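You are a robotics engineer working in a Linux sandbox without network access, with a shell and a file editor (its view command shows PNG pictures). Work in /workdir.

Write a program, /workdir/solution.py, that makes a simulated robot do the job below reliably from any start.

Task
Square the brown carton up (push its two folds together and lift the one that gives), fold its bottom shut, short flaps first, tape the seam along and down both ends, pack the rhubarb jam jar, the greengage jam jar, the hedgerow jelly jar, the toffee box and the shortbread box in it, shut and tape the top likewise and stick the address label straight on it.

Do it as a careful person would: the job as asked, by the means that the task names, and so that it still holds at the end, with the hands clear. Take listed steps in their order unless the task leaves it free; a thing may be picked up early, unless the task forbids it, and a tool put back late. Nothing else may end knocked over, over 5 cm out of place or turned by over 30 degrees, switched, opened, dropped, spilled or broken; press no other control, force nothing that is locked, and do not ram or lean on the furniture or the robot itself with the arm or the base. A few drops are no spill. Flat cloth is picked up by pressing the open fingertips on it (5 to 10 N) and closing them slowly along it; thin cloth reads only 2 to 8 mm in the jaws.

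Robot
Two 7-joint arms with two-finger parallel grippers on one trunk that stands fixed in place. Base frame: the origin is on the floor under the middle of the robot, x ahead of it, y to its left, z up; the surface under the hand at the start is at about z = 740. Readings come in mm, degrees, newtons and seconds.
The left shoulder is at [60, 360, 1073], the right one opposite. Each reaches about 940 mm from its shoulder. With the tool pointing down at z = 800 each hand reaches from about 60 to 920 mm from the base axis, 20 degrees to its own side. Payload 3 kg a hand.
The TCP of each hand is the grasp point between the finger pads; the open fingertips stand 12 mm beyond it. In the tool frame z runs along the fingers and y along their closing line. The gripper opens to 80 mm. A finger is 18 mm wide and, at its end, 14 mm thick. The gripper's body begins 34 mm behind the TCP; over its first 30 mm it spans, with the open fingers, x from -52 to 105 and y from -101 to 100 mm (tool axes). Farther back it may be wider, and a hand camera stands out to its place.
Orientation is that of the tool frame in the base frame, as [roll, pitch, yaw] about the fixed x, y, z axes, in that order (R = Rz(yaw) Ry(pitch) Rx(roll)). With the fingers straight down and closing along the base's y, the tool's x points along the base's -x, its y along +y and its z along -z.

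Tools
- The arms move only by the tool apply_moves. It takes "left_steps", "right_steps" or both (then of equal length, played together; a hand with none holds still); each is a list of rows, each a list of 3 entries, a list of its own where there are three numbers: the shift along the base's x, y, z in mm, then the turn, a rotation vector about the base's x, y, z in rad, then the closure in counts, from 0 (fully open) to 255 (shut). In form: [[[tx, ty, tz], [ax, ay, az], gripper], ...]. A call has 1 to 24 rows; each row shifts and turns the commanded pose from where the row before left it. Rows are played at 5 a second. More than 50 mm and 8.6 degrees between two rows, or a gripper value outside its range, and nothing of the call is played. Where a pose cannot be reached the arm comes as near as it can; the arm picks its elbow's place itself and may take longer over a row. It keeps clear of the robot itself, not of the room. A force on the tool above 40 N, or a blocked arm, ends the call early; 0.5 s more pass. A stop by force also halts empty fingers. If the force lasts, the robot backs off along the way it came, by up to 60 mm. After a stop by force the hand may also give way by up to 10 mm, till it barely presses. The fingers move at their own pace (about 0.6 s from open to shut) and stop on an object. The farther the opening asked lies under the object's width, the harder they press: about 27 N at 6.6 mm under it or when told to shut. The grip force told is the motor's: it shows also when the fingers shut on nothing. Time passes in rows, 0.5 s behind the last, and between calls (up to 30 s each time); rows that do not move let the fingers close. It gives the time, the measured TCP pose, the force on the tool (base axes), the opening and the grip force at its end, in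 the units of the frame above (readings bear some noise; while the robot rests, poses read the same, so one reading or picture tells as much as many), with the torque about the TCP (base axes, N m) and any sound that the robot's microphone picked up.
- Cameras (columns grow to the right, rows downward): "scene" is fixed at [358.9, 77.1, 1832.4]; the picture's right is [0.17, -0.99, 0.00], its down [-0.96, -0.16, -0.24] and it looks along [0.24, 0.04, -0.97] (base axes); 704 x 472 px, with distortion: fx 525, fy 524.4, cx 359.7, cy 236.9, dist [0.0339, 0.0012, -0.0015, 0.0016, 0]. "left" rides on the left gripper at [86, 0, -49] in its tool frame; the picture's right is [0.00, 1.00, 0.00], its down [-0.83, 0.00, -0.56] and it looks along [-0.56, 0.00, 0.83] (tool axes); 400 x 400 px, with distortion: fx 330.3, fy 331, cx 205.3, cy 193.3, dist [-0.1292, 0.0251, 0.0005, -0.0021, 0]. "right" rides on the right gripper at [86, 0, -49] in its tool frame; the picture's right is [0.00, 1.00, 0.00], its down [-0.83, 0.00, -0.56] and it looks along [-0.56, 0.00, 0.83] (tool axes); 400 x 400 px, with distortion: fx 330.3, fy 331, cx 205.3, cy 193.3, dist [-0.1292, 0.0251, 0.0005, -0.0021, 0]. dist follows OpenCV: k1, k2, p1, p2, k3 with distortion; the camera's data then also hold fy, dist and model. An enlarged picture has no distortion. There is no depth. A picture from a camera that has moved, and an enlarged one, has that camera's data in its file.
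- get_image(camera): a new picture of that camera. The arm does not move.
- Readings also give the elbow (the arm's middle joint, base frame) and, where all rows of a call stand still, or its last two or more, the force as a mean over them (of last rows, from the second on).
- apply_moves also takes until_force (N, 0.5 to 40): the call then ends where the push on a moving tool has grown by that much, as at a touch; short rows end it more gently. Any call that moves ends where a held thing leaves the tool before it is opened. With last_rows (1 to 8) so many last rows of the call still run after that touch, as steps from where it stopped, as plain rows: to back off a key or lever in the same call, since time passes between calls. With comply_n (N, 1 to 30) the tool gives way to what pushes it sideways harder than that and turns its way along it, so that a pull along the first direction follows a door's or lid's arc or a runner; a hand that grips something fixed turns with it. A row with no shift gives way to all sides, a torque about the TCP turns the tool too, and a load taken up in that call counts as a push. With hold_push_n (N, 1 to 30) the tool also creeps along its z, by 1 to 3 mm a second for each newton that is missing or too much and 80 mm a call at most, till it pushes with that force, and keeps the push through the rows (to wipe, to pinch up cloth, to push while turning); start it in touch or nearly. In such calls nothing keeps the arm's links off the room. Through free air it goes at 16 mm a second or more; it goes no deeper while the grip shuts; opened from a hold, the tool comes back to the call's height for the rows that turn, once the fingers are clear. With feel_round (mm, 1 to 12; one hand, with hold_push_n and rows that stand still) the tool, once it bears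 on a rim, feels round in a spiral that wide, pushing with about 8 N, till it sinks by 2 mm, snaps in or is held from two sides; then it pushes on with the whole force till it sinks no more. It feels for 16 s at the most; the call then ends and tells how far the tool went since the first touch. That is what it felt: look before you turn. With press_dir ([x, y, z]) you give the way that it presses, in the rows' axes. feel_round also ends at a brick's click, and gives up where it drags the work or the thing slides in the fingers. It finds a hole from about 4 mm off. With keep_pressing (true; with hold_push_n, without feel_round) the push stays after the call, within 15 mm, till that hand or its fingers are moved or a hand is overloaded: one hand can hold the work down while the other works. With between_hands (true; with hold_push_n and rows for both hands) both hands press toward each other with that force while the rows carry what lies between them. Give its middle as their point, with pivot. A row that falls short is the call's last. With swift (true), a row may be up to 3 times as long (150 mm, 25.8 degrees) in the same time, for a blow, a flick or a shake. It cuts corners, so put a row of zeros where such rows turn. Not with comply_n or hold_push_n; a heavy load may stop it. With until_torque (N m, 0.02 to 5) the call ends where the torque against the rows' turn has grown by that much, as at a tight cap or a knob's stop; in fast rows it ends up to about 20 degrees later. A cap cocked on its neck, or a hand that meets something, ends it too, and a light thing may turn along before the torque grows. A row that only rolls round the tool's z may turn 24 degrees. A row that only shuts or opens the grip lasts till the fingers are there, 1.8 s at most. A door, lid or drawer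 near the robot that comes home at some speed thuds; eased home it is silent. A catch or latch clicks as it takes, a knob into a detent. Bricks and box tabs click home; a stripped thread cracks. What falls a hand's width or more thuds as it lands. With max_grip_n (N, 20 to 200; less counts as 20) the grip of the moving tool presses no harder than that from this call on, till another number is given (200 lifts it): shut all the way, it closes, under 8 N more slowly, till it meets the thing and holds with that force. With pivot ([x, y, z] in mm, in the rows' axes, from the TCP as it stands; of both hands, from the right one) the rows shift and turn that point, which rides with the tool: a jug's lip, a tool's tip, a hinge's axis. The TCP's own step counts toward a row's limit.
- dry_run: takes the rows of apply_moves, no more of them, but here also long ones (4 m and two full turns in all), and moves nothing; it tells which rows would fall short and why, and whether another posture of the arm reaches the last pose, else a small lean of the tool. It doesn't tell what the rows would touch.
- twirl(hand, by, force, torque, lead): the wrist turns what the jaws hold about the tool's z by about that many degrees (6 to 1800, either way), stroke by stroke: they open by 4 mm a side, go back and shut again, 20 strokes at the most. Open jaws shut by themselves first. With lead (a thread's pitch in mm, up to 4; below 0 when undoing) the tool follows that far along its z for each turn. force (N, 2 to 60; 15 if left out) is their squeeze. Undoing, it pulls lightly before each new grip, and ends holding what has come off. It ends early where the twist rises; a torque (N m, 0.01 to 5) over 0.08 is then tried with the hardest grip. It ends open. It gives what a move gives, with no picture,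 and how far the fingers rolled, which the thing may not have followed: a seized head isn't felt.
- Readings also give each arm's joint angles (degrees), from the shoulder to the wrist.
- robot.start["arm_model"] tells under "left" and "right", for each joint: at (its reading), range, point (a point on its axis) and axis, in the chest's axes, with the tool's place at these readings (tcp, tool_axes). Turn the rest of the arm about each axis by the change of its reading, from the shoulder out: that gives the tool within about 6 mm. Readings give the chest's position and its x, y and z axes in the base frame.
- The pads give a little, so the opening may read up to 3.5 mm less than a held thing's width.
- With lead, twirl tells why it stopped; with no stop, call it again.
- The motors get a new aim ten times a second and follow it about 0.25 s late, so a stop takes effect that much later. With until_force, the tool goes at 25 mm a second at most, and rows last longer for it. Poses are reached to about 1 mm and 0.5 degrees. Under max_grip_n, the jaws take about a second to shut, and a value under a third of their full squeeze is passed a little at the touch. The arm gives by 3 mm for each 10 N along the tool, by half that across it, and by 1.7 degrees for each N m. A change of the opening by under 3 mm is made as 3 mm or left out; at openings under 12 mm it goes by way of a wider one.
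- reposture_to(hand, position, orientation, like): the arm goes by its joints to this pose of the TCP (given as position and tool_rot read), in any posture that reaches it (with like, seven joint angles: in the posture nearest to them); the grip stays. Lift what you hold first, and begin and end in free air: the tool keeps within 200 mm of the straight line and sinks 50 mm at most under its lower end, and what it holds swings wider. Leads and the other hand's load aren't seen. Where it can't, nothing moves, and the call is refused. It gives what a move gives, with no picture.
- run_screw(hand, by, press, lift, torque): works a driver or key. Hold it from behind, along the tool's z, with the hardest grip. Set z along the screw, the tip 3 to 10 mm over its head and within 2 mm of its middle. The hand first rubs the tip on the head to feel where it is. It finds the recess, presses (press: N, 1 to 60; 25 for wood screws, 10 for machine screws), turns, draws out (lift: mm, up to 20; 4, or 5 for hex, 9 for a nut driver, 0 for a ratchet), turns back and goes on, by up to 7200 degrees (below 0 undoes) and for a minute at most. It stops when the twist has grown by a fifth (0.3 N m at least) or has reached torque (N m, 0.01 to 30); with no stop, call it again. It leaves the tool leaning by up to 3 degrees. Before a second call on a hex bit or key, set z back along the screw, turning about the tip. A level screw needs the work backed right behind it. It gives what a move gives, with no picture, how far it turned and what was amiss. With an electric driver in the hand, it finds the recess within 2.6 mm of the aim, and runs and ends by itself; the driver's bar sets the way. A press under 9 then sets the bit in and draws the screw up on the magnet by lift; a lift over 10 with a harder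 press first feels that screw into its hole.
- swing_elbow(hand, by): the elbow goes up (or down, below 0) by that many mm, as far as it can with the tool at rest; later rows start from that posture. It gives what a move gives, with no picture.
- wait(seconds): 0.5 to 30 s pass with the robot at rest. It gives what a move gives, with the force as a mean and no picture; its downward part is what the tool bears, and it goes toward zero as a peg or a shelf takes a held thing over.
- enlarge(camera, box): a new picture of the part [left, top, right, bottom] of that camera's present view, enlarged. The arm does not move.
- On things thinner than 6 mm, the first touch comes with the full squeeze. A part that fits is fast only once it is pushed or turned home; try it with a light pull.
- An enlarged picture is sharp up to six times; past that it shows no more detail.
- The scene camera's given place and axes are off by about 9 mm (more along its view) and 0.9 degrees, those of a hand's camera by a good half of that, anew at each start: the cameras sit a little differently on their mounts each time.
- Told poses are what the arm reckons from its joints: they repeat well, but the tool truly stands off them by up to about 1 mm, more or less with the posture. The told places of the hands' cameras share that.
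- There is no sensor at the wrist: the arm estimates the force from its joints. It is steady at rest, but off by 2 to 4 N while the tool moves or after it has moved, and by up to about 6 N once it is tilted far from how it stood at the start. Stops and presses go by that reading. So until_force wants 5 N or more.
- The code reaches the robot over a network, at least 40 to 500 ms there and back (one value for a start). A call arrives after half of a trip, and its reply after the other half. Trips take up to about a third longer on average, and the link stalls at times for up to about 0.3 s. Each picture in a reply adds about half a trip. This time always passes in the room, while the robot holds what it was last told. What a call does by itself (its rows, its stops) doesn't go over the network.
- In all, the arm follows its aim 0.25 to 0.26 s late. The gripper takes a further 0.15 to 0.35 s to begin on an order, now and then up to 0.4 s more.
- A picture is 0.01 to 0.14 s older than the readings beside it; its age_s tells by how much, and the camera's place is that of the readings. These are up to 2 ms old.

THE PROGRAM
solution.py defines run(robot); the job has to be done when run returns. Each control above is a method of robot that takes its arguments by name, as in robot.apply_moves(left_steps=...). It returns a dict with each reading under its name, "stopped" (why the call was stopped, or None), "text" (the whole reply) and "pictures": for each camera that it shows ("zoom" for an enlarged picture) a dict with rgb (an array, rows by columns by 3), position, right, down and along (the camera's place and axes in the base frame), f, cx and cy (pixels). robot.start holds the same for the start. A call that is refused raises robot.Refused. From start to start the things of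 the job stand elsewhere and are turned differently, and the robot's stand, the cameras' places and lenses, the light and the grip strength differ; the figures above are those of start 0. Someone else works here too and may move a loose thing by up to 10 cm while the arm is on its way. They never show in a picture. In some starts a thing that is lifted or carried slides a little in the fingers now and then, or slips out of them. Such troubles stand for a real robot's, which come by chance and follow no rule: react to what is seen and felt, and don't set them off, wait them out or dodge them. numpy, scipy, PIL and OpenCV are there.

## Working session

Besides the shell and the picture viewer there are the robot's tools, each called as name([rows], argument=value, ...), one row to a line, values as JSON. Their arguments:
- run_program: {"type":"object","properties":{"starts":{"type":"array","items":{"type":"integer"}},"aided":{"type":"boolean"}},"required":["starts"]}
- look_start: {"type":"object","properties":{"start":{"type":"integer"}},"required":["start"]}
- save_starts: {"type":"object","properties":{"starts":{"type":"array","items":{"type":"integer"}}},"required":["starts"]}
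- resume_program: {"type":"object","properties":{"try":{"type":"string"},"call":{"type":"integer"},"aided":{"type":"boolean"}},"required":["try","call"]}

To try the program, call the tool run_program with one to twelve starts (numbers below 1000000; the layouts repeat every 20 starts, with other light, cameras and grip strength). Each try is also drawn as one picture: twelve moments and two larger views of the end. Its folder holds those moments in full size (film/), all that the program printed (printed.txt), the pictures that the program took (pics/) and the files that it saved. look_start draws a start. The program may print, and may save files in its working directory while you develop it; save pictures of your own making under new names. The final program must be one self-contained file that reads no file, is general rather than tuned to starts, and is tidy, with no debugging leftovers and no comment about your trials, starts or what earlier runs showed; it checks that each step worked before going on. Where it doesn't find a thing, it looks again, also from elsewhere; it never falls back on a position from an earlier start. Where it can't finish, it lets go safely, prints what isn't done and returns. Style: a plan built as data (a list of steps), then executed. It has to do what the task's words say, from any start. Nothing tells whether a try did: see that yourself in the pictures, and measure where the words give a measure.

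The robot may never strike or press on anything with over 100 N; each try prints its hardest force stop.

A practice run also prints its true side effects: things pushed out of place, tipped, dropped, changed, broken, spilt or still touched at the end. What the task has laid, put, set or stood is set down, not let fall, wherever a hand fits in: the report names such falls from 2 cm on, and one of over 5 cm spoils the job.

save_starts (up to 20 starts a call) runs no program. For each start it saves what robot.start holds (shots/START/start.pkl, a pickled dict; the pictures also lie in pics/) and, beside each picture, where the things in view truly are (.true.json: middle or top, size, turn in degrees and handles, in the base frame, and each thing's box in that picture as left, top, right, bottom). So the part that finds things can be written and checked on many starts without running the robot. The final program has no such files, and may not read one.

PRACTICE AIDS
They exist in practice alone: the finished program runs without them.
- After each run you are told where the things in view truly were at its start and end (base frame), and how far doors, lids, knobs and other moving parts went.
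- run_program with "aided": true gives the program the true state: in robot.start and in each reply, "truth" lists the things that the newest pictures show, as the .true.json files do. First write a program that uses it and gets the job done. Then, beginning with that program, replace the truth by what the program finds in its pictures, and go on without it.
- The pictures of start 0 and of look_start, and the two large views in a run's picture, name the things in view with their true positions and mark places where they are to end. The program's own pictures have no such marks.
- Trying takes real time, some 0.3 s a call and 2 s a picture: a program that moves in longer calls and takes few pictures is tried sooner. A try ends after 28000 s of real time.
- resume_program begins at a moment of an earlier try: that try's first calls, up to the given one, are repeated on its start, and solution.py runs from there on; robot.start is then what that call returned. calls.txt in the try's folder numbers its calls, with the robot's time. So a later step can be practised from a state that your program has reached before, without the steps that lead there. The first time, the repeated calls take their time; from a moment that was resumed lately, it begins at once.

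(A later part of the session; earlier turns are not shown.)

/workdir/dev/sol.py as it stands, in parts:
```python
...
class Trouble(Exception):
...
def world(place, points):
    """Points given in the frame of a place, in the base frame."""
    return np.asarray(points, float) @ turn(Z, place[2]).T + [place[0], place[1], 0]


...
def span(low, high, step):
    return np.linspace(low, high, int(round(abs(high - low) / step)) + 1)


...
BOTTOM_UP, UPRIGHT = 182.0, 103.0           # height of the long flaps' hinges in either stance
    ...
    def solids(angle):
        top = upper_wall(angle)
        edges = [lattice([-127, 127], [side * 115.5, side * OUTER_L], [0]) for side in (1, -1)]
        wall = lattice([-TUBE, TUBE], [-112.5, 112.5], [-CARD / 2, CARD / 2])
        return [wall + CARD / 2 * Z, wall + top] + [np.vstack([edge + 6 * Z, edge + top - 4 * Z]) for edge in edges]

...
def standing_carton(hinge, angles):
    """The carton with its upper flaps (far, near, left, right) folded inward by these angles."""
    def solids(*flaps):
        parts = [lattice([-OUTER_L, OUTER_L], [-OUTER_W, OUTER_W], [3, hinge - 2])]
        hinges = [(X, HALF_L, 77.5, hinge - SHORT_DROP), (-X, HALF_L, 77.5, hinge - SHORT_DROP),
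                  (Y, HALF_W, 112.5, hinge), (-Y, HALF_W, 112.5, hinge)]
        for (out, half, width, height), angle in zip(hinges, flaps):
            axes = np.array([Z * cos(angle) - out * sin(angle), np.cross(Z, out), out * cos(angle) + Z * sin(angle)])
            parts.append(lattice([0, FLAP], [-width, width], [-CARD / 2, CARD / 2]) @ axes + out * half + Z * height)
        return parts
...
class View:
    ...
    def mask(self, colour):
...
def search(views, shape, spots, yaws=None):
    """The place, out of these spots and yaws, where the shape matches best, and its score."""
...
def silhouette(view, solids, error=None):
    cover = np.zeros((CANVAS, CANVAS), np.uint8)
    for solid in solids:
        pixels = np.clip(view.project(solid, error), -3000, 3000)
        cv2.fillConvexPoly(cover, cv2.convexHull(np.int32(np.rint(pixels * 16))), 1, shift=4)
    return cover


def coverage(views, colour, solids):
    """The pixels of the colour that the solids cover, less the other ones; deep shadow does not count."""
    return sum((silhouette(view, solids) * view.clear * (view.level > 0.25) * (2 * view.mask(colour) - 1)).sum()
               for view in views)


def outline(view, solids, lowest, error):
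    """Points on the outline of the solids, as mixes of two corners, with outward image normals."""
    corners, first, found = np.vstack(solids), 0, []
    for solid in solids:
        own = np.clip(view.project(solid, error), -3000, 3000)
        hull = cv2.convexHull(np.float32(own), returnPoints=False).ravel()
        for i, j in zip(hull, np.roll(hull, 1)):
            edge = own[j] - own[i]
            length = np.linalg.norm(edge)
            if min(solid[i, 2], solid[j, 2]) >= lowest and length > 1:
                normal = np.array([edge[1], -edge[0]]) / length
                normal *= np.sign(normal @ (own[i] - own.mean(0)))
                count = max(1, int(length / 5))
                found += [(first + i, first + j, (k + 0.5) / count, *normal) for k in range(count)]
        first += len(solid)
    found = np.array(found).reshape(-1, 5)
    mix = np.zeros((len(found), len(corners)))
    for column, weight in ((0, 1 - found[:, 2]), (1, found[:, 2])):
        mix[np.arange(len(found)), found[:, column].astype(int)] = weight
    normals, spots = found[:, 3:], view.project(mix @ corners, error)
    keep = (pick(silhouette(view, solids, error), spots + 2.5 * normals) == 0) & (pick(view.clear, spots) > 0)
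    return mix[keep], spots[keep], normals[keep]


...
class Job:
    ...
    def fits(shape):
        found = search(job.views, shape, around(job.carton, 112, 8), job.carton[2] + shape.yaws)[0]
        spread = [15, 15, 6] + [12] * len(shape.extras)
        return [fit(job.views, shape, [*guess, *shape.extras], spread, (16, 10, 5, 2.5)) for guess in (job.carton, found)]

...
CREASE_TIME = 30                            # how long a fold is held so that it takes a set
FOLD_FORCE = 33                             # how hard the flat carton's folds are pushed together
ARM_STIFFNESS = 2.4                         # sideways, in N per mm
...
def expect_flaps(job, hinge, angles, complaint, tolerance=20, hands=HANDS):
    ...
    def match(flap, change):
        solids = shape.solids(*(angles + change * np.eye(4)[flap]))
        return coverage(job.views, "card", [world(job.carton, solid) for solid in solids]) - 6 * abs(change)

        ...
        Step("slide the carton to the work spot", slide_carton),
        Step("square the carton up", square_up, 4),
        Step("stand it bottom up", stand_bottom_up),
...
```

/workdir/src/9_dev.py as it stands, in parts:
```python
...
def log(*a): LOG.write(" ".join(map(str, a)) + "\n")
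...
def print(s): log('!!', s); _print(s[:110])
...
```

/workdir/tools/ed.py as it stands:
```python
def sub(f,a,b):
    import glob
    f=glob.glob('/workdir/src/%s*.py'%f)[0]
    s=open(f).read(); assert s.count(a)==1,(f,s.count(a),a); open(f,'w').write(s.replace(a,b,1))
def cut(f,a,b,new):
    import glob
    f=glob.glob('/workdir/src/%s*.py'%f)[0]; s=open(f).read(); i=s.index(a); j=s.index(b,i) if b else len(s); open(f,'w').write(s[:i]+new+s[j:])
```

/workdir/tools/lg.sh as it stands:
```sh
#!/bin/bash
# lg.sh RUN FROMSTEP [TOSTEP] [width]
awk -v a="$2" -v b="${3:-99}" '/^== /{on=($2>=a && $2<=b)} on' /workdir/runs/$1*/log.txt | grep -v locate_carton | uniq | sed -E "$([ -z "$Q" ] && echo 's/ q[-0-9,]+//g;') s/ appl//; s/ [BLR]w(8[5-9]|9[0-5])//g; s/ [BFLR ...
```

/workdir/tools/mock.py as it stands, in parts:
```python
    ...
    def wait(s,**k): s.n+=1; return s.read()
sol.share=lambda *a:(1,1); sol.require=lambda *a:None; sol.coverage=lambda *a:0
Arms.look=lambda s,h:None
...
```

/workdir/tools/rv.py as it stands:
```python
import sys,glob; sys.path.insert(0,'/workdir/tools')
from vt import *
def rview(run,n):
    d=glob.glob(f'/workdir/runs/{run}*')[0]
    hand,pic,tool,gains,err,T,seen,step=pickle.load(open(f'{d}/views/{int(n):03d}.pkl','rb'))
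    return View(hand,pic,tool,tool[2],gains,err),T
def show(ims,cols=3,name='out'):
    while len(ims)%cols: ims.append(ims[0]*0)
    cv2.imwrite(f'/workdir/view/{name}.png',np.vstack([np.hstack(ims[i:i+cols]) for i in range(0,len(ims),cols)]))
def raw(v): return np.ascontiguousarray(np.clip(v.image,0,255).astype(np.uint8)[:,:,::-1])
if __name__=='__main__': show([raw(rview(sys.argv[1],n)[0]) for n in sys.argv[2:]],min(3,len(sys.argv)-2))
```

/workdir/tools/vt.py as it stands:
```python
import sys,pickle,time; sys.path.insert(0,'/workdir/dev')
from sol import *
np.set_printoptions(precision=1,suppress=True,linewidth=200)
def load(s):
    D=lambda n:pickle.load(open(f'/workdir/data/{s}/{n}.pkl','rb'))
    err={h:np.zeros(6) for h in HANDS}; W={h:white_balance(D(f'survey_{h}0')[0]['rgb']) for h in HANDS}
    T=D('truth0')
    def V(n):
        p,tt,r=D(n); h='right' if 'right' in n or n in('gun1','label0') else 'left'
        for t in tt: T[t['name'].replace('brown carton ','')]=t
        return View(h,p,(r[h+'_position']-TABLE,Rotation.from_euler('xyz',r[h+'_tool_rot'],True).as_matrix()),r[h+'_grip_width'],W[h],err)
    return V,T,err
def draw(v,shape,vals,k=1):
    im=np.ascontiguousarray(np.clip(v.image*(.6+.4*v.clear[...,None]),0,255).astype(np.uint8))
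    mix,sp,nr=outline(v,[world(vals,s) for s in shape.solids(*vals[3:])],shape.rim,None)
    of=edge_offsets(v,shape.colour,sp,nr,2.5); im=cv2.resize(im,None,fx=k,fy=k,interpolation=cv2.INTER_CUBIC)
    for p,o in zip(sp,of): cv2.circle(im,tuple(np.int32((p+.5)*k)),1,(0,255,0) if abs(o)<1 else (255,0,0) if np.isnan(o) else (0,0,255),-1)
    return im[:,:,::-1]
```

```bash
cd /workdir; tools/lg.sh 071_start52 7 8 200 | grep -E "fit|flaps|!!" | head -14; for s in 41 47 54; do echo $s; tools/lg.sh 071_start$s 6 7 190 | grep -E "break_open|!!" | cut -c1-170; done
```

```text
 fit card [501.1 24.7 90.5 0. 0. 0. 0. ] -> [501.9 23.3 90.7 -2.3 1.6 -0.3 1. ] [55 66]
 flaps (0, 0, 0, 0) [ 0. 40. 0. 0.]
 fit card [501.9 23.3 90.7 0. 0. 0. 0. ] -> [501.7 23.6 90.8 -2.4 1. -1.6 0.8] [56 65 71 67]
 flaps (0, 0, 0, 0) [ 0. 45. 0. 0.]
 fit card [501.7 23.6 90.8 0. 0. 0. 0. ] -> [501.7 23.6 90.8 -2. 1.2 -1.6 0.8] [56 65 71 67 61 72]
 fit card [501.7 31.6 90.8 0. 0. 0. 0. ] -> [501.7 23.6 90.8 -2. 1.2 -1.6 0.8] [56 65 71 67 61 70]
 flaps (0, 0, 0, 0) [ 0. 45. 0. 0.]
!! stand it bottom up: the carton does not stand open on its end
 fit card [501.7 23.6 90.8 85. ] -> [538.7 10.9 91.7 90. ] [23 12]
 fit card [525.7 47.6 75.8 85. ] -> [538.5 40.7 89.8 90. ] [10 27]
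 fit card [501.7 23.6 90.8 85. ] -> [537.9 10.6 91.4 89.3] [24 13 17 1]
 fit card [509.7 63.6 65.8 85. ] -> [511.2 68.4 68.6 87.9] [ 2 17 0 15]
 fit card [501.7 23.6 90.8 85. ] -> [536.7 10.3 90.8 90.3] [16 14 17 1 13 16]
 fit card [509.7 63.6 65.8 85. ] -> [514.4 58. 61.4 89.3] [ 1 11 0 12 2 16]
41
105 break_open:1044 |l 502,371,112 F-0,0,-0 w55 |r 505,-15,120 F2,-1,1 w80 (502,234,742 y-90.0 t0) Bw178 
106 break_open:1045 |l 502,367,15 F-0,2,-1 w55 |r 505,-12,26 F1,0,-1 w80 (502,234,742 y-90.0 t0) Bw178 
107 break_open:1046 |l 503,357,13 F-1,20,-0 w55 |r 506,-2,22 F2,-20,-1 w80 (502,234,742 y-89.0 t0) Bw178 
108 break_open:1050 |l 502,360,14 F0,5,-3 w55 |r 504,27,111 F-1,-4,-2 w80 (502,235,743 y-89.0 t0) Bw144 Lw36 Rw36 
!! square the carton up: stopped in row 12 (left hand): the force on the tool passed its limit at 40 N (the readings are from after the stop)
47
108 break_open:1044 |l 500,306,112 F-0,-1,1 w55 |r 506,-80,119 F-2,1,-0 w80 (500,168,742 y-89.0 t0) Bw178 
109 break_open:1045 |l 499,302,15 F0,-0,1 w55 |r 506,-77,25 F-0,-2,0 w80 (500,168,742 y-89.0 t0) Bw178 
110 break_open:1046 |l 499,293,13 F-1,22,2 w55 |r 508,-68,23 F-1,-21,1 w80 (499,169,742 y-89.0 t0) Bw178 
111 break_open:1050 |l 499,304,14 F0,25,-1 w55 |r 508,-46,113 F-1,-27,6 w80 (499,182,769 y-88.0 t13) Bw178 
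112 break_open:1053 |l 500,293,13 F-2,33,5 w55 |r 508,-67,22 F-1,-32,3 w80 (500,169,742 y-89.0 t0) Bw178 
113 break_open:1050 |l 500,303,14 F-1,0,1 w55 |r 508,-47,111 F0,0,-1 w80 (500,178,742 y-89.0 t0) Bw178 ['stops so far: 1, the hardest at 40 N'] stopped in row 20 (left ha
!! square the carton up: stopped in row 20 (left hand): the force on the tool passed its limit at 40 N (the readings are from after the stop)
129 break_open:1044 |l 498,315,113 F-1,-0,1 w55 |r 507,-70,120 F-2,-1,-0 w80 (500,178,742 y-89.0 t0) Bw178 ['stops so far: 1, the hardest at 40 N'] 
130 break_open:1045 |l 499,312,15 F-1,-1,-0 w55 |r 508,-67,25 F-1,-0,2 w80 (500,178,742 y-89.0 t0) Bw178 ['stops so far: 1, the hardest at 40 N'] 
131 break_open:1046 |l 499,302,12 F-0,20,5 w55 |r 509,-58,22 F-1,-21,0 w80 (500,179,742 y-88.0 t0) Bw178 ['stops so far: 1, the hardest at 40 N'] 
132 break_open:1050 |l 499,305,14 F1,2,1 w55 |r 508,-28,112 F0,-3,-0 w80 (501,179,742 y-89.0 t0) Bw143 Lw37 Rw37 ['stops so far: 1, the hardest at 40 N'] 
54
97 break_open:1044 |l 502,262,113 F1,1,1 w55 |r 502,-123,119 F1,-1,1 w80 (501,126,742 y-90.0 t0) Bw178 
98 break_open:1045 |l 502,259,15 F-0,2,0 w55 |r 502,-120,25 F1,-0,1 w80 (501,126,742 y-90.0 t0) Bw178 
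99 break_open:1046 |l 501,250,13 F0,20,2 w55 |r 504,-110,23 F2,-20,3 w80 (501,127,742 y-90.0 t0) Bw178 
100 break_open:1050 |l 501,261,13 F-1,24,-0 w55 |r 504,-89,112 F-0,-27,5 w80 (501,139,769 y-89.0 t13) Bw178 
101 break_open:1053 |l 502,250,13 F-0,2,1 w55 |r 504,-107,43 F1,-2,1 w80 (501,126,742 y-90.0 t0) Bw178 ['stops so far: 1, the hardest at 40 N'] stopped in row 13 (right h
!! square the carton up: stopped in row 13 (right hand): the force on the tool passed its limit at 40 N (the readings are from after the stop)
117 break_open:1044 |l 501,262,112 F-1,0,0 w55 |r 503,-124,120 F0,-1,2 w80 (501,126,742 y-90.0 t0) Bw178 ['stops so far: 1, the hardest at 40 N'] 
118 break_open:1045 |l 501,259,16 F1,1,-0 w55 |r 504,-121,25 F2,-2,2 w80 (501,126,742 y-90.0 t0) Bw178 ['stops so far: 1, the hardest at 40 N'] 
119 break_open:1046 |l 501,249,13 F-1,19,2 w55 |r 505,-110,23 F-1,-21,1 w80 (501,126,742 y-89.0 t0) Bw178 ['stops so far: 1, the hardest at 40 N'] 
120 break_open:1050 |l 500,252,13 F0,4,-0 w55 |r 504,-81,111 F0,-5,0 w80 (501,126,743 y-89.0 t0) Bw144 Lw36 Rw36 ['stops so far: 1, the hardest at 40 N'] 
```

```bash
cd /workdir; rm -f view/out.png; python3 - <<'E'
import sys; sys.path.insert(0,'/workdir/tools')
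from rv import *
ims=[]
for f in sorted(glob.glob('/workdir/runs/071_start52/views/*.pkl')):
    r=pickle.load(open(f,'rb'))
    if r[7]==7 and len(ims)<2:
        v=rview('071_start52',int(f[-7:-4]))[0]; ims+= [draw(v,standing_carton(BOTTOM_UP,(0,0,0,0)),[502,24.5,91,0,0,0,0]), np.uint8(np.dstack([v.mask('card')*255]*3))]
        print(f, r[3])
        f2=sorted(glob.glob('/workdir/runs/071_start52/views/*.pkl')); nx=f2[f2.index(f)+1]
        v=rview('071_start52',int(nx[-7:-4]))[0]; ims+= [draw(v,standing_carton(BOTTOM_UP,(0,0,0,0)),[502,24.5,91,0,0,0,0]), np.uint8(np.dstack([v.mask('card')*255]*3))]
show(ims,2)
E
```

```text
/workdir/runs/071_start52/views/118.pkl [1.  1.  1.1]
```

View /workdir/view/out.png

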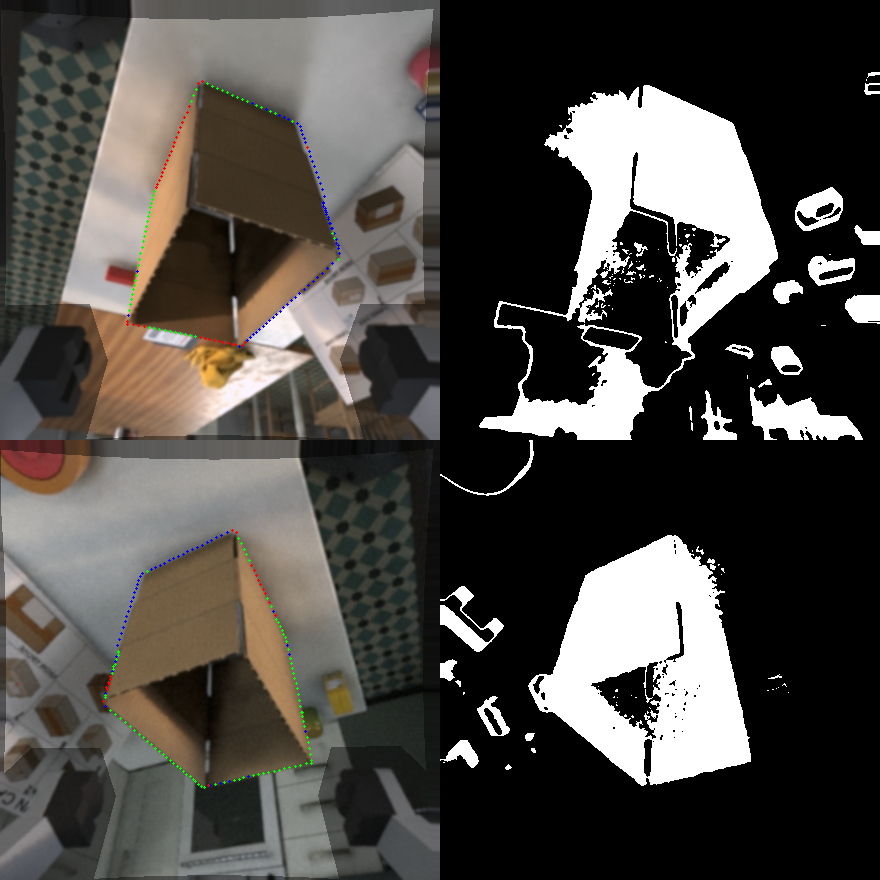

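```bash
cd /workdir; cat > tools/flapset.py <<'E'
import sys,re; sys.path.insert(0,'/workdir/tools')
from rv import *
def samples(pattern='0[67][0-9]_*'):
    out=[]
    for d in sorted(glob.glob('/workdir/runs/'+pattern)):
        if not os.path.exists(d+'/log.txt'): continue
        views=[]; fits=[]; step=0; inside=False
        for l in open(d+'/log.txt'):
            if l.startswith('=='): step=int(l.split()[1]); views=[]
            m=re.match(r'(\d+) (\w+):\d+ (\w+)',l)
            if m:
                if m.group(2)!='locate_carton': views=[]
                elif m.group(3)=='repo': views.append(int(m.group(1))+2)
            if l.startswith('   fit card'):
                a=re.findall(r'\[([^]]*)\]',l); fits.append((np.array(a[2].split(),float).mean(),np.array(a[1].split(),float)))
            if l.startswith('   flaps'):
                a=re.search(r'\(([^)]*)\) \[([^]]*)\]',l)
                if a and all(os.path.exists(f'{d}/views/{n:03d}.pkl') for n in views) and len(views)<=2:
                    out.append(dict(run=d.split('/')[-1],step=step,views=list(views),place=max(fits[-2:],key=lambda f:f[0])[1][:3],angles=tuple(map(int,a.group(1).split(','))),old=np.array(a.group(2).split(),float),hinge=BOTTOM_UP if step<14 else UPRIGHT))
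    return out
import os
E
cat > /tmp/fl.py <<'E'
import sys; sys.path.insert(0,'/workdir/tools')
from flapset import *
from multiprocessing import Pool
cv2.setNumThreads(1)
S=samples(); print(len(S))
# colour statistics inside the true silhouette by level
def stat(s):
    sh=standing_carton(s['hinge'],s['angles']); o=[]
    for n in s['views']:
        v=rview(s['run'],n)[0]; m=cv2.erode(silhouette(v,[world(s['place'],x) for x in sh.solids(*s['angles'])]),np.ones((9,9)))*v.clear>0
        logs=np.log(cv2.GaussianBlur(v.image,(0,0),.6)+4)
        o.append(np.column_stack([v.level[m],(logs[...,0]-logs[...,1])[m],(logs[...,1]-logs[...,2])[m]])[::40])
    return np.vstack(o)
with Pool(2) as p: R=np.vstack(p.map(stat,[s for s in S if s['step'] in (7,8,14,15)]))
np.set_printoptions(precision=2)
for lo,hi in ((0,.1),(.1,.15),(.15,.2),(.2,.25),(.25,.3),(.3,.4),(.4,.5),(.5,.7),(.7,2)):
    k=(R[:,0]>=lo)&(R[:,0]<hi); print(lo,k.sum(),np.percentile(R[k,1],[1,5,50,95,99]),np.percentile(R[k,2],[1,5,50,95,99]))
for s in S:
    if np.abs(np.minimum(np.add(s['angles'],s['old']),90)-s['angles']).max()>=10: print(s['run'],s['step'],s['angles'],s['old'])
E
python3 /tmp/fl.py
```

```text
188
0 3740 [0.08 0.16 0.26 0.36 0.4 ] [0.09 0.24 0.45 0.6  0.67]
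0.1 4063 [0.11 0.18 0.25 0.31 0.34] [0.19 0.3  0.43 0.54 0.6 ]
0.15 5779 [0.1  0.17 0.24 0.29 0.31] [0.16 0.27 0.38 0.47 0.51]
0.2 5345 [0.11 0.16 0.22 0.27 0.3 ] [0.19 0.25 0.34 0.43 0.46]
0.25 12735 [0.13 0.16 0.2  0.23 0.25] [0.19 0.24 0.33 0.37 0.39]
0.3 14672 [0.09 0.15 0.19 0.22 0.24] [0.13 0.2  0.28 0.36 0.37]
0.4 12807 [0.09 0.15 0.18 0.23 0.25] [0.13 0.2  0.25 0.31 0.33]
0.5 33405 [0.13 0.14 0.18 0.21 0.24] [0.15 0.2  0.26 0.31 0.33]
0.7 7402 [0.02 0.13 0.15 0.21 0.27] [0.01 0.18 0.22 0.27 0.34]
061_start0 15 (-28, -28, -84, -84) [10.  5.  0.  0.]
061_start0 21 (-28, -28, -84, -84) [10.  5.  0.  0.]
061_start5 7 (0, 0, 0, 0) [ 0. 55.  0.  0.]
063_start59 14 (0, 0, 0, 0) [ 0. 10.  0.  5.]
071_start52 7 (0, 0, 0, 0) [ 0. 40.  0.  0.]
```

```bash
cd /workdir; cat > /tmp/fl2.py <<'E'
import sys; sys.path.insert(0,'/workdir/tools')
from flapset import *
from multiprocessing import Pool
cv2.setNumThreads(1)
S=samples()
v=rview('071_start52',118)[0]; logs=np.log(cv2.GaussianBlur(v.image,(0,0),.6)+4)
np.set_printoptions(precision=2)
for y,x in((310,180),(290,200),(320,210),(260,190)): print(v.level[y,x],logs[y,x,:2]-logs[y,x,1:])
def weights(v):
    logs=np.log(cv2.GaussianBlur(v.image,(0,0),.6)+4); a,b=logs[...,0]-logs[...,1],logs[...,1]-logs[...,2]
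    card=v.mask('card'); brown=(a>.1)&(a<.5)&(b>.09)&(b<.8)
    w0=v.clear*(v.level>.25)*(2*card-1)
    w1=v.clear*np.where(card>0,1,np.where(brown|(v.level<.25),0,-1))
    w2=v.clear*(v.level>.25)*np.where(card>0,1,np.where(brown,0,-1))
    w3=v.clear*(v.level>.35)*(2*card-1)
    return [w0,w1,w2,w3]
def ev(s):
    vs=[rview(s['run'],n)[0] for n in s['views']]; W=[weights(v) for v in vs]; sh=standing_carton(s['hinge'],s['angles']); ch=span(-120,120,5)
    cov=np.zeros((4,len(ch),4))
    for f in range(4):
        for i,c in enumerate(ch):
            so=[world(s['place'],x) for x in sh.solids(*(s['angles']+c*np.eye(4)[f]))]
            for v,w in zip(vs,W):
                m=silhouette(v,so)>0; cov[f,i]+=[k[m].sum() for k in w]
    return cov
with Pool(2) as p: C=np.array(p.map(ev,S))
pickle.dump((S,C),open('/tmp/fl2.pkl','wb'))
E
time python3 /tmp/fl2.py; cat > /tmp/fl3.py <<'E'
import pickle,numpy as np
np.set_printoptions(precision=0,suppress=True,linewidth=200)
S,C=pickle.load(open('/tmp/fl2.pkl','rb')); ch=np.arange(-120,121,5); A=np.array([s['angles'] for s in S])
for k in range(4):
  for pen in (6,12):
    est=ch[(C[...,k]-pen*abs(ch)).argmax(2)]; e=np.abs(np.minimum(A+est,90)-A).max(1)
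    det=[]
    for off in (-40,40,80):   # expected = truth + off
        est=ch[(C[...,k]-pen*abs(ch-off)).argmax(2)]; ok=(A+off<=95)&(A+off>=-90)
        det.append(100*(np.abs(np.minimum(A+est,90)-(A+off))>20)[ok].mean())
    print(k,pen,np.sort(e)[-8:],np.array(det))
E
python3 /tmp/fl3.py
```

```text
0.22275089 [0.31 0.46]
0.19861673 [0.31 0.47]
0.4420845 [0.35 0.43]
0.18677138 [0.28 0.46]
0 6 [ 5  5  5  5  5  5  5 40] [84. 88. 87.]
0 12 [ 5  5  5  5  5  5  5 40] [71. 87. 80.]
1 6 [5 5 5 5 5 5 5 5] [84. 92. 91.]
1 12 [5 5 5 5 5 5 5 5] [71. 91. 85.]
2 6 [5 5 5 5 5 5 5 5] [83. 89. 87.]
2 12 [5 5 5 5 5 5 5 5] [71. 87. 80.]
3 6 [ 5  5  5  5  5  5 10 35] [84. 80. 80.]
3 12 [ 5  5  5  5  5  5  5 35] [71. 80. 72.]
real	0m50.166s
user	1m34.474s
sys	0m1.935s
```

```bash
cd /workdir; python3 - <<'E'
import sys; sys.path.insert(0,'tools')
from ed import *
sub('30','''           "ink":''','''           "brown": ((0.10, 0.50), (0.09, 0.80), None),
           "ink":''')
cut('30','def coverage','def outline','''def card_coverage(views, solids):
    """The pixels of card that the solids cover, less those that are no card, not even in deep shadow."""
    return sum((silhouette(view, solids) * view.clear
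                * (view.mask("card") - (1 - view.mask("brown")) * (view.level > 0.25))).sum() for view in views)


''')
sub('60','coverage(job.views, "card", [','card_coverage(job.views, [')
sub('60','FOLD_FORCE = 33','FOLD_FORCE = 32')
sub('80','square_up, 4)','square_up, 6)')
E
sed -i 's/sol.coverage=/sol.card_coverage=/' tools/mock.py; tools/lg.sh 071_start50 11 14 230 | grep -vE "^ fit|^ flaps" | sed 's/ Bb90//;s/ Fb90//;s/ Lb90//;s/ Rb90//' | cut -c1-200 | head -75
```

```text
== 11 tape the bottom @177 t=445 
178 hold_shut:1218 |l 456,82,196 F-3,-2,18 w49 (541,164,871 y180.0 t90) 
186 take_gun:1363 |r 558,-384,178 F-0,-1,1 w80 (542,164,871 y180.0 t90) 
188 grip_handle:1339 |r 559,-385,74 F-1,-0,1 w80 (542,164,871 y180.0 t90) 
189 grip_handle:1340 |r 559,-385,29 F-0,-0,1 w80 (542,164,871 y180.0 t90) 
190 grip_handle:1341 |r 560,-385,29 F0,-0,1 w22 <red -41,18,0 t0> (542,164,871 y180.0 t90) 
191 carry_gun:1377 |r 605,-285,313 F-1,-3,-4 w22 <red -39,17,13 t97> (542,164,871 y180.0 t90) 
192 carry_gun:1377 |r 734,78,304 F1,-3,-2 w22 <red -39,16,14 t107> (542,163,871 y180.0 t90) 
193 bear_on:1408 |r 726,78,304 F0,-3,-3 w22 <red -39,17,14 t107> (542,163,871 y180.0 t90) 
194 bear_on:1408 |r 722,78,305 F-1,-3,-4 w22 <red -39,17,13 t107> (542,163,871 y180.0 t90) 
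195 bear_on:1408 |r 718,79,304 F1,-3,-3 w22 <red -39,16,13 t107> (542,163,871 y180.0 t90) 
196 bear_on:1408 |r 715,78,305 F4,-3,-3 w22 <red -39,17,13 t107> (542,163,871 y180.0 t90) 
197 bear_on:1413 |r 712,78,307 F4,-2,-4 w22 <red -39,18,13 t107> (542,163,871 y-180.0 t90) 
198 tape_seam:1423 |r 713,78,352 F1,-2,-5 w22 <red -39,18,13 t107> (542,163,871 y-180.0 t90) 
199 tape_seam:1424 |r 684,79,377 F-1,-3,-4 w22 <red -40,17,13 t107> (542,163,871 y-180.0 t90) 
200 bear_on:1408 |r 683,79,378 F-0,-3,-4 w22 <red -40,17,13 t107> (542,163,871 y-180.0 t90) 
201 bear_on:1408 |r 683,79,375 F-1,-3,0 w22 <red -40,17,13 t107> (542,163,871 y-180.0 t90) 
202 bear_on:1408 |r 683,79,375 F-0,-4,8 w22 <red -40,17,13 t108> (542,163,871 y-180.0 t90) 
203 bear_on:1413 |r 685,79,374 F-2,-4,10 w22 <red -40,17,13 t108> (542,164,871 y-180.0 t90) 
204 tape_seam:1426 |r 616,81,373 F2,-3,7 w22 <red -39,17,14 t110> (542,164,871 y-180.0 t90) 
!! tape the bottom: the tape does not unroll
205 withdraw_gun:1461 |r 641,80,379 F-2,-2,-4 w22 <red -40,16,14 t109> (542,164,871 y-180.0 t90) 
206 withdraw_gun:1465 |r 641,-149,418 F-1,-1,-3 w22 <red -39,16,14 t109> (542,163,871 y-180.0 t90) 
207 free_hand:1607 |r 641,-149,418 F-1,-2,-2 w22 <red -39,17,14 t109> (542,163,871 y-180.0 t90) 
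208 free_hand:1608 repo |r 558,-384,300 F0,1,-5 w22 <red -40,17,14 t19> (542,163,871 y-180.0 t90) 
209 free_hand:1610 |r 558,-384,70 F-1,-0,-0 w22 <red -41,18,10 t12> (542,163,871 y-180.0 t90) 
210 set_down:581 |r 558,-384,30 F-0,-1,1 w22 <red -42,18,2 t0> (542,163,871 y-180.0 t90) 
211 free_hand:1613 |r 558,-385,30 F-1,-0,1 w80 (542,163,871 y-180.0 t90) 
212 free_hand:1614 |r 558,-385,200 F0,-0,-1 w80 (542,163,871 y-180.0 t90) 
 est [539.9 82.2 -0.9]
== 11 tape the bottom @212 t=516 AGAIN
213 hold_shut:1218 |l 457,81,196 F-2,-2,18 w49 (542,163,871 y-180.0 t90) 
221 take_gun:1363 |r 558,-385,179 F0,0,1 w80 (542,163,871 y-180.0 t90) 
223 grip_handle:1339 |r 561,-386,74 F-1,-1,-0 w80 (542,163,871 y-180.0 t90) 
224 grip_handle:1340 |r 562,-385,28 F-0,-1,2 w80 (542,163,871 y-180.0 t90) 
225 grip_handle:1341 |r 561,-385,29 F0,-1,2 w22 <red -39,17,-0 t0> (542,163,871 y-180.0 t90) 
226 carry_gun:1377 |r 607,-285,313 F-2,-3,-3 w22 <red -39,17,4 t92> (542,163,871 y-180.0 t90) 
227 carry_gun:1377 |r 732,80,305 F-2,-4,-3 w22 <red -40,17,4 t95> (542,164,871 y-180.0 t90) 
228 bear_on:1408 |r 725,80,304 F-1,-4,-4 w22 <red -40,16,4 t95> (542,164,871 y-180.0 t90) 
229 bear_on:1408 |r 721,80,304 F-0,-3,-3 w22 <red -40,17,3 t95> (542,164,871 y-180.0 t90) 
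230 bear_on:1408 |r 718,80,304 F3,-3,-3 w22 <red -40,17,4 t95> (542,164,871 y-180.0 t90) 
231 bear_on:1413 |r 712,79,306 F4,-3,-4 w22 <red -39,18,3 t95> (542,164,871 y-180.0 t90) 
232 tape_seam:1423 |r 713,79,351 F2,-3,-4 w22 <red -39,18,4 t95> (542,164,871 y-180.0 t90) 
233 tape_seam:1424 |r 685,80,378 F1,-4,-1 w22 <red -40,17,4 t95> (542,163,871 y-180.0 t90) 
234 bear_on:1408 |r 683,80,378 F1,-4,-2 w22 <red -40,17,4 t95> (542,163,871 y-180.0 t90) 
235 bear_on:1408 |r 683,80,377 F2,-4,5 w22 <red -40,17,3 t95> (542,163,871 y-180.0 t90) ['heard: rip'] 
236 bear_on:1413 |r 684,80,377 F-0,-3,9 w22 <red -40,17,3 t95> (542,163,871 y-180.0 t90) 
237 tape_seam:1426 |r 617,80,377 F2,-2,10 w22 <red -40,17,4 t95> (542,163,871 y-180.0 t90) ['heard: rip, rip'] 
238 tape_seam:1430 |l 525,180,238 F-1,-1,-0 w80 (542,164,871 y-180.0 t90) 
239 tape_seam:1430 |l 540,154,202 F-1,-1,-0 w80 (542,164,871 y-180.0 t90) 
240 tape_seam:1433 |l 542,155,198 F-0,-1,22 w80 (542,164,871 y-180.0 t90) 
241 tape_seam:1435 |r 433,84,363 F0,-2,12 w23 <red -38,19,3 t94> (542,166,871 y-180.0 t90) Ft2 ['heard: rip, rip, rip'] 
242 tape_seam:1435 |r 286,85,305 F-1,-2,1 w22 <red -39,18,3 t92> (542,166,871 y-180.0 t90) Ft2 ['heard: rip, rip, rip'] 
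243 tape_seam:1436 |r 236,86,252 F-1,-3,-2 w22 <red -39,17,3 t91> (542,166,871 y-180.0 t90) Ft2 ['heard: rip'] 
244 tape_seam:1438 |l 609,81,200 F-2,-0,-1 w70 (542,165,871 y-180.0 t90) 
245 tape_seam:1439 |l 609,79,196 F-7,1,18 w70 (542,164,871 y-180.0 t90) 
246 bear_on:1408 |r 236,86,253 F-1,-3,-3 w22 <red -39,17,3 t91> (542,164,871 y-180.0 t90) 
247 bear_on:1408 |r 239,86,252 F-2,-3,-2 w22 <red -40,17,3 t91> (542,164,871 y-180.0 t90) 
248 bear_on:1408 |r 244,86,252 F-2,-3,-3 w22 <red -39,17,3 t91> (542,164,871 y-180.0 t90) 
249 bear_on:1408 |r 246,86,252 F-7,-3,-2 w22 <red -39,17,2 t91> (543,164,872 y-180.0 t90) ['heard: rip'] 
250 bear_on:1413 |r 247,86,256 F-5,-2,-4 w22 <red -40,16,3 t91> (543,164,872 y-180.0 t90) 
251 tape_seam:1441 |r 251,86,223 F-7,-4,-2 w22 <red -40,16,2 t91> (542,164,872 y-180.0 t90) ['heard: rip'] 
252 tape_seam:1445 |r 321,85,291 F-2,-3,-3 w23 <red -41,15,3 t93> (542,164,871 y-180.0 t90) ['heard: snap'] 
253 tape_seam:1451 |r 277,86,288 F0,-2,-3 w23 <red -41,15,2 t93> (542,164,871 y-180.0 t90) 
254 tape_seam:1452 |r 259,86,427 F-0,-2,-3 w23 <red -41,14,2 t93> (542,163,871 y-180.0 t90) 
255 tape_seam:1453 |l 541,341,344 F-2,-0,1 w80 (542,165,871 y-180.0 t90) 
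 est [540.1 81.9 -0.5]
== 12 put the tape gun back @255 t=624 
256 carry_gun:1377 |r 542,-338,241 F-0,1,-2 w22 <red -39,18,5 t18> (542,165,871 y-180.0 t90) 
257 carry_gun:1377 |r 556,-383,65 F0,-1,-4 w22 <red -40,18,6 t8> (542,165,871 y-180.0 t90) 
258 set_down:581 |r 556,-383,30 F-1,0,-0 w22 <red -40,18,0 t1> (542,165,871 y-180.0 t90) 
259 put_gun_back:1480 |r 557,-383,30 F-1,0,0 w80 (542,165,871 y-180.0 t90) 
260 put_gun_back:1482 |r 556,-382,181 F0,-0,1 w80 (542,165,871 y-180.0 t90) 
 est [540.1 81.9 -0.5]
== 13 check the bottom tape @261 t=637 
```

```bash
cd /workdir; for r in runs/06[139]_* runs/07*; do echo "$(basename $r): $(grep -E 'carry_gun|grip_handle' $r/log.txt | grep '<red' | sed -E 's/^[0-9]+ (.).*<red +([-0-9,]+) t([0-9]+)>.*/\1\2/' | awk -F, '{printf "%s%s ", substr($1,1,1)=="g"?"| ":"", $3}') grip $(grep -m1 -o 'right_grasp_force[^,]*' $r/calls.txt)"; done; head -c 600 runs/071_start50/calls.txt; ls runs/071_start50
```

```text
061_start0: -0 -0 2 2 1 1 2 2  grip 
061_start1:  grip 
061_start4: 0 0 1 0 -0 -0 0 0 0 0 0 0 2 1 1 2  grip 
061_start5:  grip 
063_start45: | 16 | -1 -1 -1 -0 -1 | 15 | 18 | 0 -0 -0 1 0 | 16  grip 
063_start48: | 17 | -0 0 1 1 1 | 15 | 17 | 0 1 1 2 1 | 16  grip 
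063_start57:  grip 
063_start59: | -1 -1 -1 -1 -1 | 1 | 0 -0 -0 0 2  grip 
069_start42: | 0 1 1 1 1 | -0 1 0 1 1  grip 
069_start49:  grip 
069_start53:  grip 
069_start57: | 17 | 0 0 0 1 1 | 16 | 16 | -1 -2 -1 -1 -1 | 15  grip 
070_start49: | 1 1 2 2 2 | 1 1 2 | 1 2 2 1 2  grip 
070_start53: | 17 | -1 0 -0 -1 -1 | 15 | 17 | -0 -0 0 -0 0 | 17  grip 
071_start41: | 17 | 0 0 1 1 1 | 16 | 18 | 1 0 0 1 2 | 17  grip 
071_start43: | -0 -0 1 -0 -1  grip 
071_start46: | -0 -0 0 1 1 | 0 1 0 2 2  grip 
071_start47: | 17 | -1 -1 -1 -1 -0 | 13 | 17 | 1 1 1 1 1 | 14  grip 
071_start50: | 0 13 14 | -0 4 4 5 6 | -0 -0 0 3 2 | -1 3 3 | -0 3 3  grip 
071_start51: | -0 -1 -1 -1 -1 | 0 -0 -1 1 0  grip 
071_start52:  grip 
071_start54: | -0 -0 -0 -0 0 | 0 0 -1 1 0  grip 
1 3.0 s apply_moves
2 3.2 s get_image
3 3.5 s get_image
4 5.5 s apply_moves
5 5.6 s get_image
6 6.1 s get_image
7 9.5 s reposture_to
8 11.5 s reposture_to
9 15.9 s apply_moves
10 16.1 s get_image
11 20.2 s apply_moves
12 20.4 s get_image
13 26.0 s apply_moves
14 27.1 s apply_moves
15 27.2 s get_image
16 31.6 s apply_moves
17 34.6 s apply_moves
18 34.8 s get_image
19 38.8 s apply_moves
20 38.9 s get_image
21 44.5 s apply_moves
22 45.6 s apply_moves
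23 45.7 s get_image
24 49.3 s apply_moves
25 56.4 s reposture_to
26 60.1 s apply_moves
27 60.3 s get_image
28 62.5 s apply_moves
29 62.6 s get_imagecalls.txt
film
film.png
log.txt
pics
printed.txt
solution.py
state0.pkl
state1.pkl
state10.pkl
state11.pkl
state12.pkl
state13.pkl
state2.pkl
state3.pkl
state4.pkl
state5.pkl
state6.pkl
state7.pkl
state8.pkl
state9.pkl
views
```

```bash
cd /workdir; tools/lg.sh 071_start50 11 14 230 | grep -vE "^ fit|^ flaps" | sed 's/ Bb90//;s/ Fb90//;s/ Lb90//;s/ Rb90//' | cut -c1-220 | tail -n +76 | grep -E "^==|!!|tape \[|heard|carry|withdraw|free_hand|short" | sed -E 's/\([-0-9,]+ y[-0-9.]+ t90\)//' | cut -c1-250 | tail -42
```

```text
314 tape_seam:1435 |r 291,86,304 F0,-3,-0 w22 <red -37,19,-1 t90>  ['heard: rip, rip'] 
315 tape_seam:1436 |r 242,87,251 F1,-3,-0 w22 <red -37,17,-1 t90>  ['heard: rip'] 
320 bear_on:1408 |r 248,86,251 F-6,-3,-2 w22 <red -38,17,-1 t90>  ['heard: rip'] 
322 tape_seam:1441 |r 258,86,222 F-7,-3,-2 w23 <red -37,15,-1 t90>  ['heard: rip'] 
323 tape_seam:1445 |r 325,87,288 F-1,-2,-4 w23 <red -38,14,-1 t90>  ['heard: snap'] 
== 12 put the tape gun back @326 t=781 
327 carry_gun:1377 |r 544,-336,239 F-1,1,-3 w22 <red -37,17,3 t17>  
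328 carry_gun:1377 |r 558,-380,63 F-0,1,-4 w22 <red -37,18,2 t4>  
== 13 check the bottom tape @332 t=794 AGAIN
 tape [60 61 58 57 58 55 51 49 47 46 42 35]
 tape [81 85 82 85 86 85 81]
 tape [31 36 43 48 51 53 57 59 59 60 59 53]
 tape [6 3 0 3 3 3 5]
!! check the bottom tape: the tape does not run the whole way
== 11 tape the bottom @345 t=814 AGAIN
368 carry_gun:1377 |r 604,-280,313 F-0,-3,-3 w22 <red -38,17,3 t92>  
369 carry_gun:1377 |r 733,82,304 F-1,-3,-2 w22 <red -38,17,3 t95>  
!! tape the bottom: the tape does not unroll
381 withdraw_gun:1461 |r 641,83,380 F-4,-2,-3 w22 <red -39,17,3 t95>  
382 withdraw_gun:1465 |r 641,-146,418 F-0,-2,-2 w22 <red -39,17,3 t95>  
383 free_hand:1607 |r 641,-146,418 F-0,-2,-2 w22 <red -39,17,3 t95>  
384 free_hand:1608 repo |r 559,-379,299 F1,2,-4 w22 <red -39,18,3 t6>  
385 free_hand:1610 |r 559,-380,70 F1,-0,-3 w22 <red -38,18,3 t6>  
387 free_hand:1613 |r 559,-379,31 F-1,0,0 w80  
388 free_hand:1614 |r 559,-379,201 F1,0,-1 w80  
== 11 tape the bottom @388 t=902 AGAIN
402 carry_gun:1377 |r 607,-282,314 F-1,-3,-4 w22 <red -37,17,3 t91>  
403 carry_gun:1377 |r 735,78,304 F-1,-1,-2 w22 <red -37,17,3 t94>  
411 bear_on:1408 |r 685,80,375 F1,-2,4 w22 <red -38,17,3 t94>  ['heard: rip'] 
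414 tape_seam:1426 |r 619,82,375 F2,-4,13 w22 <red -38,17,3 t94>  ['heard: rip, rip'] 
418 tape_seam:1435 |r 438,84,360 F-0,-2,12 w23 <red -35,20,3 t93>  ['heard: rip, rip, rip'] 
419 tape_seam:1435 |r 292,86,303 F-1,-1,2 w22 <red -37,18,2 t91>  ['heard: rip, rip'] 
425 bear_on:1408 |r 250,87,250 F-8,-2,-3 w22 <red -37,17,1 t91>  ['heard: rip'] 
426 bear_on:1408 |r 253,87,250 F-8,-1,-2 w22 <red -37,16,2 t91>  ['heard: rip'] 
!! tape the bottom: the roller does not meet the carton where it should
430 withdraw_gun:1461 |r 242,87,260 F0,-2,-3 w25 <red -38,11,1 t91>  
431 withdraw_gun:1463 |l 450,400,372 F-1,-1,-1 w80  
432 withdraw_gun:1465 |r 243,-41,318 F-0,-2,-3 w25 <red -37,12,1 t90>  ["right hand out of reach, approached as far as the arm can: row 10 (row 10: the arm would meet the robot's body; short by 9
433 withdraw_gun:1461 |r 243,-42,318 F0,-3,-4 w25 <red -38,12,1 t90>  ["right hand out of reach, approached as far as the arm can: row 1 (row 1: the arm would meet the robot's body; short by 7.0 
434 withdraw_gun:1461 |r 243,-42,318 F0,-3,-4 w25 <red -38,12,1 t90>  ["right hand out of reach, approached as far as the arm can: row 1 (row 1: the arm would meet the robot's body; short by 7.0 
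435 set_down:581 |r 243,-41,314 F0,-2,-3 w25 <red -38,12,1 t90>  ["right hand out of reach, approached as far as the arm can: row 1 (row 1: the arm would meet the robot's body; short by 32.0 mm a
!! Not done: tape the bottom; put the tape gun back; check the bottom tape; turn the carton upright; spread the top flaps; pack the rhubarb jam jar; pack the greengage jam jar; pack the hedgerow jelly jar; pack the toffe
```

```bash
cd /workdir; f() { sed -E 's/\([-0-9,]+ y[-0-9.]+ t90\)//; s/ [BFLR][bt]90//g' | cut -c1-150; }; tools/lg.sh 071_start50 11 14 230 | grep -E "^(29[0-9]|30[0-9]|31[0-3]|40[3-9]|41[0-2]|42[2-9]) " | f; echo; for r in 071_start46 071_start51 071_start54; do tools/lg.sh $r 11 12 230 | grep -E "bear_on|tape_seam" | head -7 | f; done
```

```text
292 take_gun:1363 |r 558,-382,179 F0,-1,2 w80  
294 grip_handle:1339 |r 560,-382,74 F-1,-2,1 w80  
295 grip_handle:1340 |r 558,-382,29 F0,-0,2 w80  
296 grip_handle:1341 |r 558,-382,29 F0,-1,2 w22 <red -38,18,-0 t0>  
297 carry_gun:1377 |r 605,-282,313 F-1,-2,-2 w22 <red -38,18,-0 t91>  
298 carry_gun:1377 |r 733,81,304 F-0,-3,-3 w22 <red -37,17,0 t91>  
299 bear_on:1408 |r 726,80,304 F1,-3,-3 w22 <red -38,17,1 t91>  
300 bear_on:1408 |r 722,81,304 F1,-3,-2 w22 <red -38,17,0 t91>  
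301 bear_on:1408 |r 718,81,304 F4,-4,-2 w22 <red -38,17,1 t91>  
302 bear_on:1413 |r 712,80,307 F6,-3,-2 w22 <red -38,18,0 t91>  
303 tape_seam:1423 |r 713,80,352 F2,-3,-4 w22 <red -37,18,-0 t91>  
304 tape_seam:1424 |r 686,81,377 F1,-4,-3 w22 <red -38,17,1 t91>  
305 bear_on:1408 |r 684,81,378 F2,-4,-3 w22 <red -38,17,0 t91>  
306 bear_on:1408 |r 683,81,375 F1,-4,1 w22 <red -38,17,0 t91>  ['heard: rip'] 
307 bear_on:1408 |r 684,81,375 F1,-4,8 w22 <red -38,17,0 t91>  
308 bear_on:1413 |r 686,82,375 F-0,-4,10 w22 <red -38,17,-0 t90>  
309 tape_seam:1426 |r 618,82,375 F2,-3,10 w22 <red -38,18,0 t90>  ['heard: rip, rip'] 
310 tape_seam:1430 |l 526,180,238 F-1,-1,-0 w80  
311 tape_seam:1430 |l 541,155,202 F0,-1,-0 w80  
312 tape_seam:1433 |l 542,156,198 F0,-1,15 w80  
313 tape_seam:1435 |r 436,85,360 F-0,-3,11 w23 <red -36,20,-1 t90>  ['heard: rip, rip, rip'] 
403 carry_gun:1377 |r 735,78,304 F-1,-1,-2 w22 <red -37,17,3 t94>  
404 bear_on:1408 |r 727,79,304 F1,-2,-3 w22 <red -37,17,3 t94>  
405 bear_on:1408 |r 723,79,304 F1,-2,-4 w22 <red -38,17,3 t94>  
406 bear_on:1408 |r 720,79,304 F3,-2,-3 w22 <red -38,17,3 t94>  
407 bear_on:1413 |r 713,79,306 F4,-3,-4 w22 <red -37,18,3 t94>  
408 tape_seam:1423 |r 714,79,351 F2,-2,-4 w22 <red -37,18,3 t94>  
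409 tape_seam:1424 |r 687,80,377 F1,-3,-2 w22 <red -37,17,3 t94>  
410 bear_on:1408 |r 685,80,378 F0,-2,-4 w22 <red -38,17,3 t94>  
411 bear_on:1408 |r 685,80,375 F1,-2,4 w22 <red -38,17,3 t94>  ['heard: rip'] 
412 bear_on:1408 |r 685,80,375 F1,-3,10 w22 <red -38,17,3 t94>  
422 tape_seam:1439 |l 613,80,196 F-6,1,16 w70  
423 bear_on:1408 |r 243,87,250 F-0,-2,-2 w22 <red -38,17,2 t90>  
424 bear_on:1408 |r 247,87,250 F-2,-2,-3 w22 <red -38,18,2 t90>  
425 bear_on:1408 |r 250,87,250 F-8,-2,-3 w22 <red -37,17,1 t91>  ['heard: rip'] 
426 bear_on:1408 |r 253,87,250 F-8,-1,-2 w22 <red -37,16,2 t91>  ['heard: rip'] 
427 bear_on:1408 |r 257,87,250 F-9,-1,-2 w23 <red -38,15,1 t91>  
428 bear_on:1408 |r 261,88,250 F-8,-1,-3 w24 <red -38,13,1 t91>  
429 bear_on:1408 |r 265,88,250 F-8,-1,-2 w25 <red -37,12,1 t91>  

179 bear_on:1408 |r 723,112,304 F2,0,-5 w22 <red -38,18,-0 t90>  
180 bear_on:1408 |r 719,112,304 F1,-0,-5 w22 <red -38,17,-0 t90>  
181 bear_on:1408 |r 716,112,304 F3,0,-5 w22 <red -38,18,0 t90>  
182 bear_on:1413 |r 710,111,307 F7,-1,-7 w22 <red -38,18,0 t90>  
183 tape_seam:1423 |r 712,111,352 F5,0,-7 w22 <red -38,18,-0 t90>  ['heard: rip'] 
184 tape_seam:1424 |r 683,112,377 F-0,0,-7 w22 <red -39,18,0 t90>  
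185 bear_on:1408 |r 681,112,378 F0,1,-6 w22 <red -38,17,-1 t90>  
181 bear_on:1408 |r 726,107,304 F2,-2,-5 w22 <red -41,18,-2 t90>  
182 bear_on:1408 |r 722,107,304 F2,-2,-5 w22 <red -41,18,-1 t90>  
183 bear_on:1408 |r 718,106,305 F4,-2,-5 w22 <red -41,17,-1 t90>  
184 bear_on:1413 |r 714,106,307 F7,-2,-5 w22 <red -41,18,-1 t90>  
185 tape_seam:1423 |r 715,106,352 F4,-5,-4 w22 <red -40,19,-1 t90>  ['heard: rip, rip'] 
186 tape_seam:1424 |r 686,107,378 F0,-3,1 w22 <red -41,18,-1 t90>  ['heard: rip'] 
187 bear_on:1408 |r 684,106,378 F-1,-3,-4 w22 <red -41,18,-1 t90>  
199 bear_on:1408 |r 715,110,304 F1,2,-2 w22 <red -38,17,-1 t90>  ['stops so far: 1, the hardest at 40 N'] 
200 bear_on:1408 |r 711,110,304 F0,2,-3 w22 <red -38,17,-0 t90>  ['stops so far: 1, the hardest at 40 N'] 
201 bear_on:1408 |r 708,109,304 F3,2,-4 w22 <red -37,17,-0 t90>  ['stops so far: 1, the hardest at 40 N'] 
202 bear_on:1413 |r 702,108,307 F7,0,-2 w22 <red -37,17,-1 t90>  ['stops so far: 1, the hardest at 40 N'] 
203 tape_seam:1423 |r 702,108,352 F6,3,-4 w22 <red -38,18,-1 t90>  ['heard: rip, rip', 'stops so far: 1, the hardest at 40 N'] 
204 tape_seam:1424 |r 674,110,378 F1,1,-3 w22 <red -37,17,-1 t90>  ['stops so far: 1, the hardest at 40 N'] 
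205 bear_on:1408 |r 672,110,378 F0,0,-2 w22 <red -38,18,-1 t90>  ['stops so far: 1, the hardest at 40 N'] 
```

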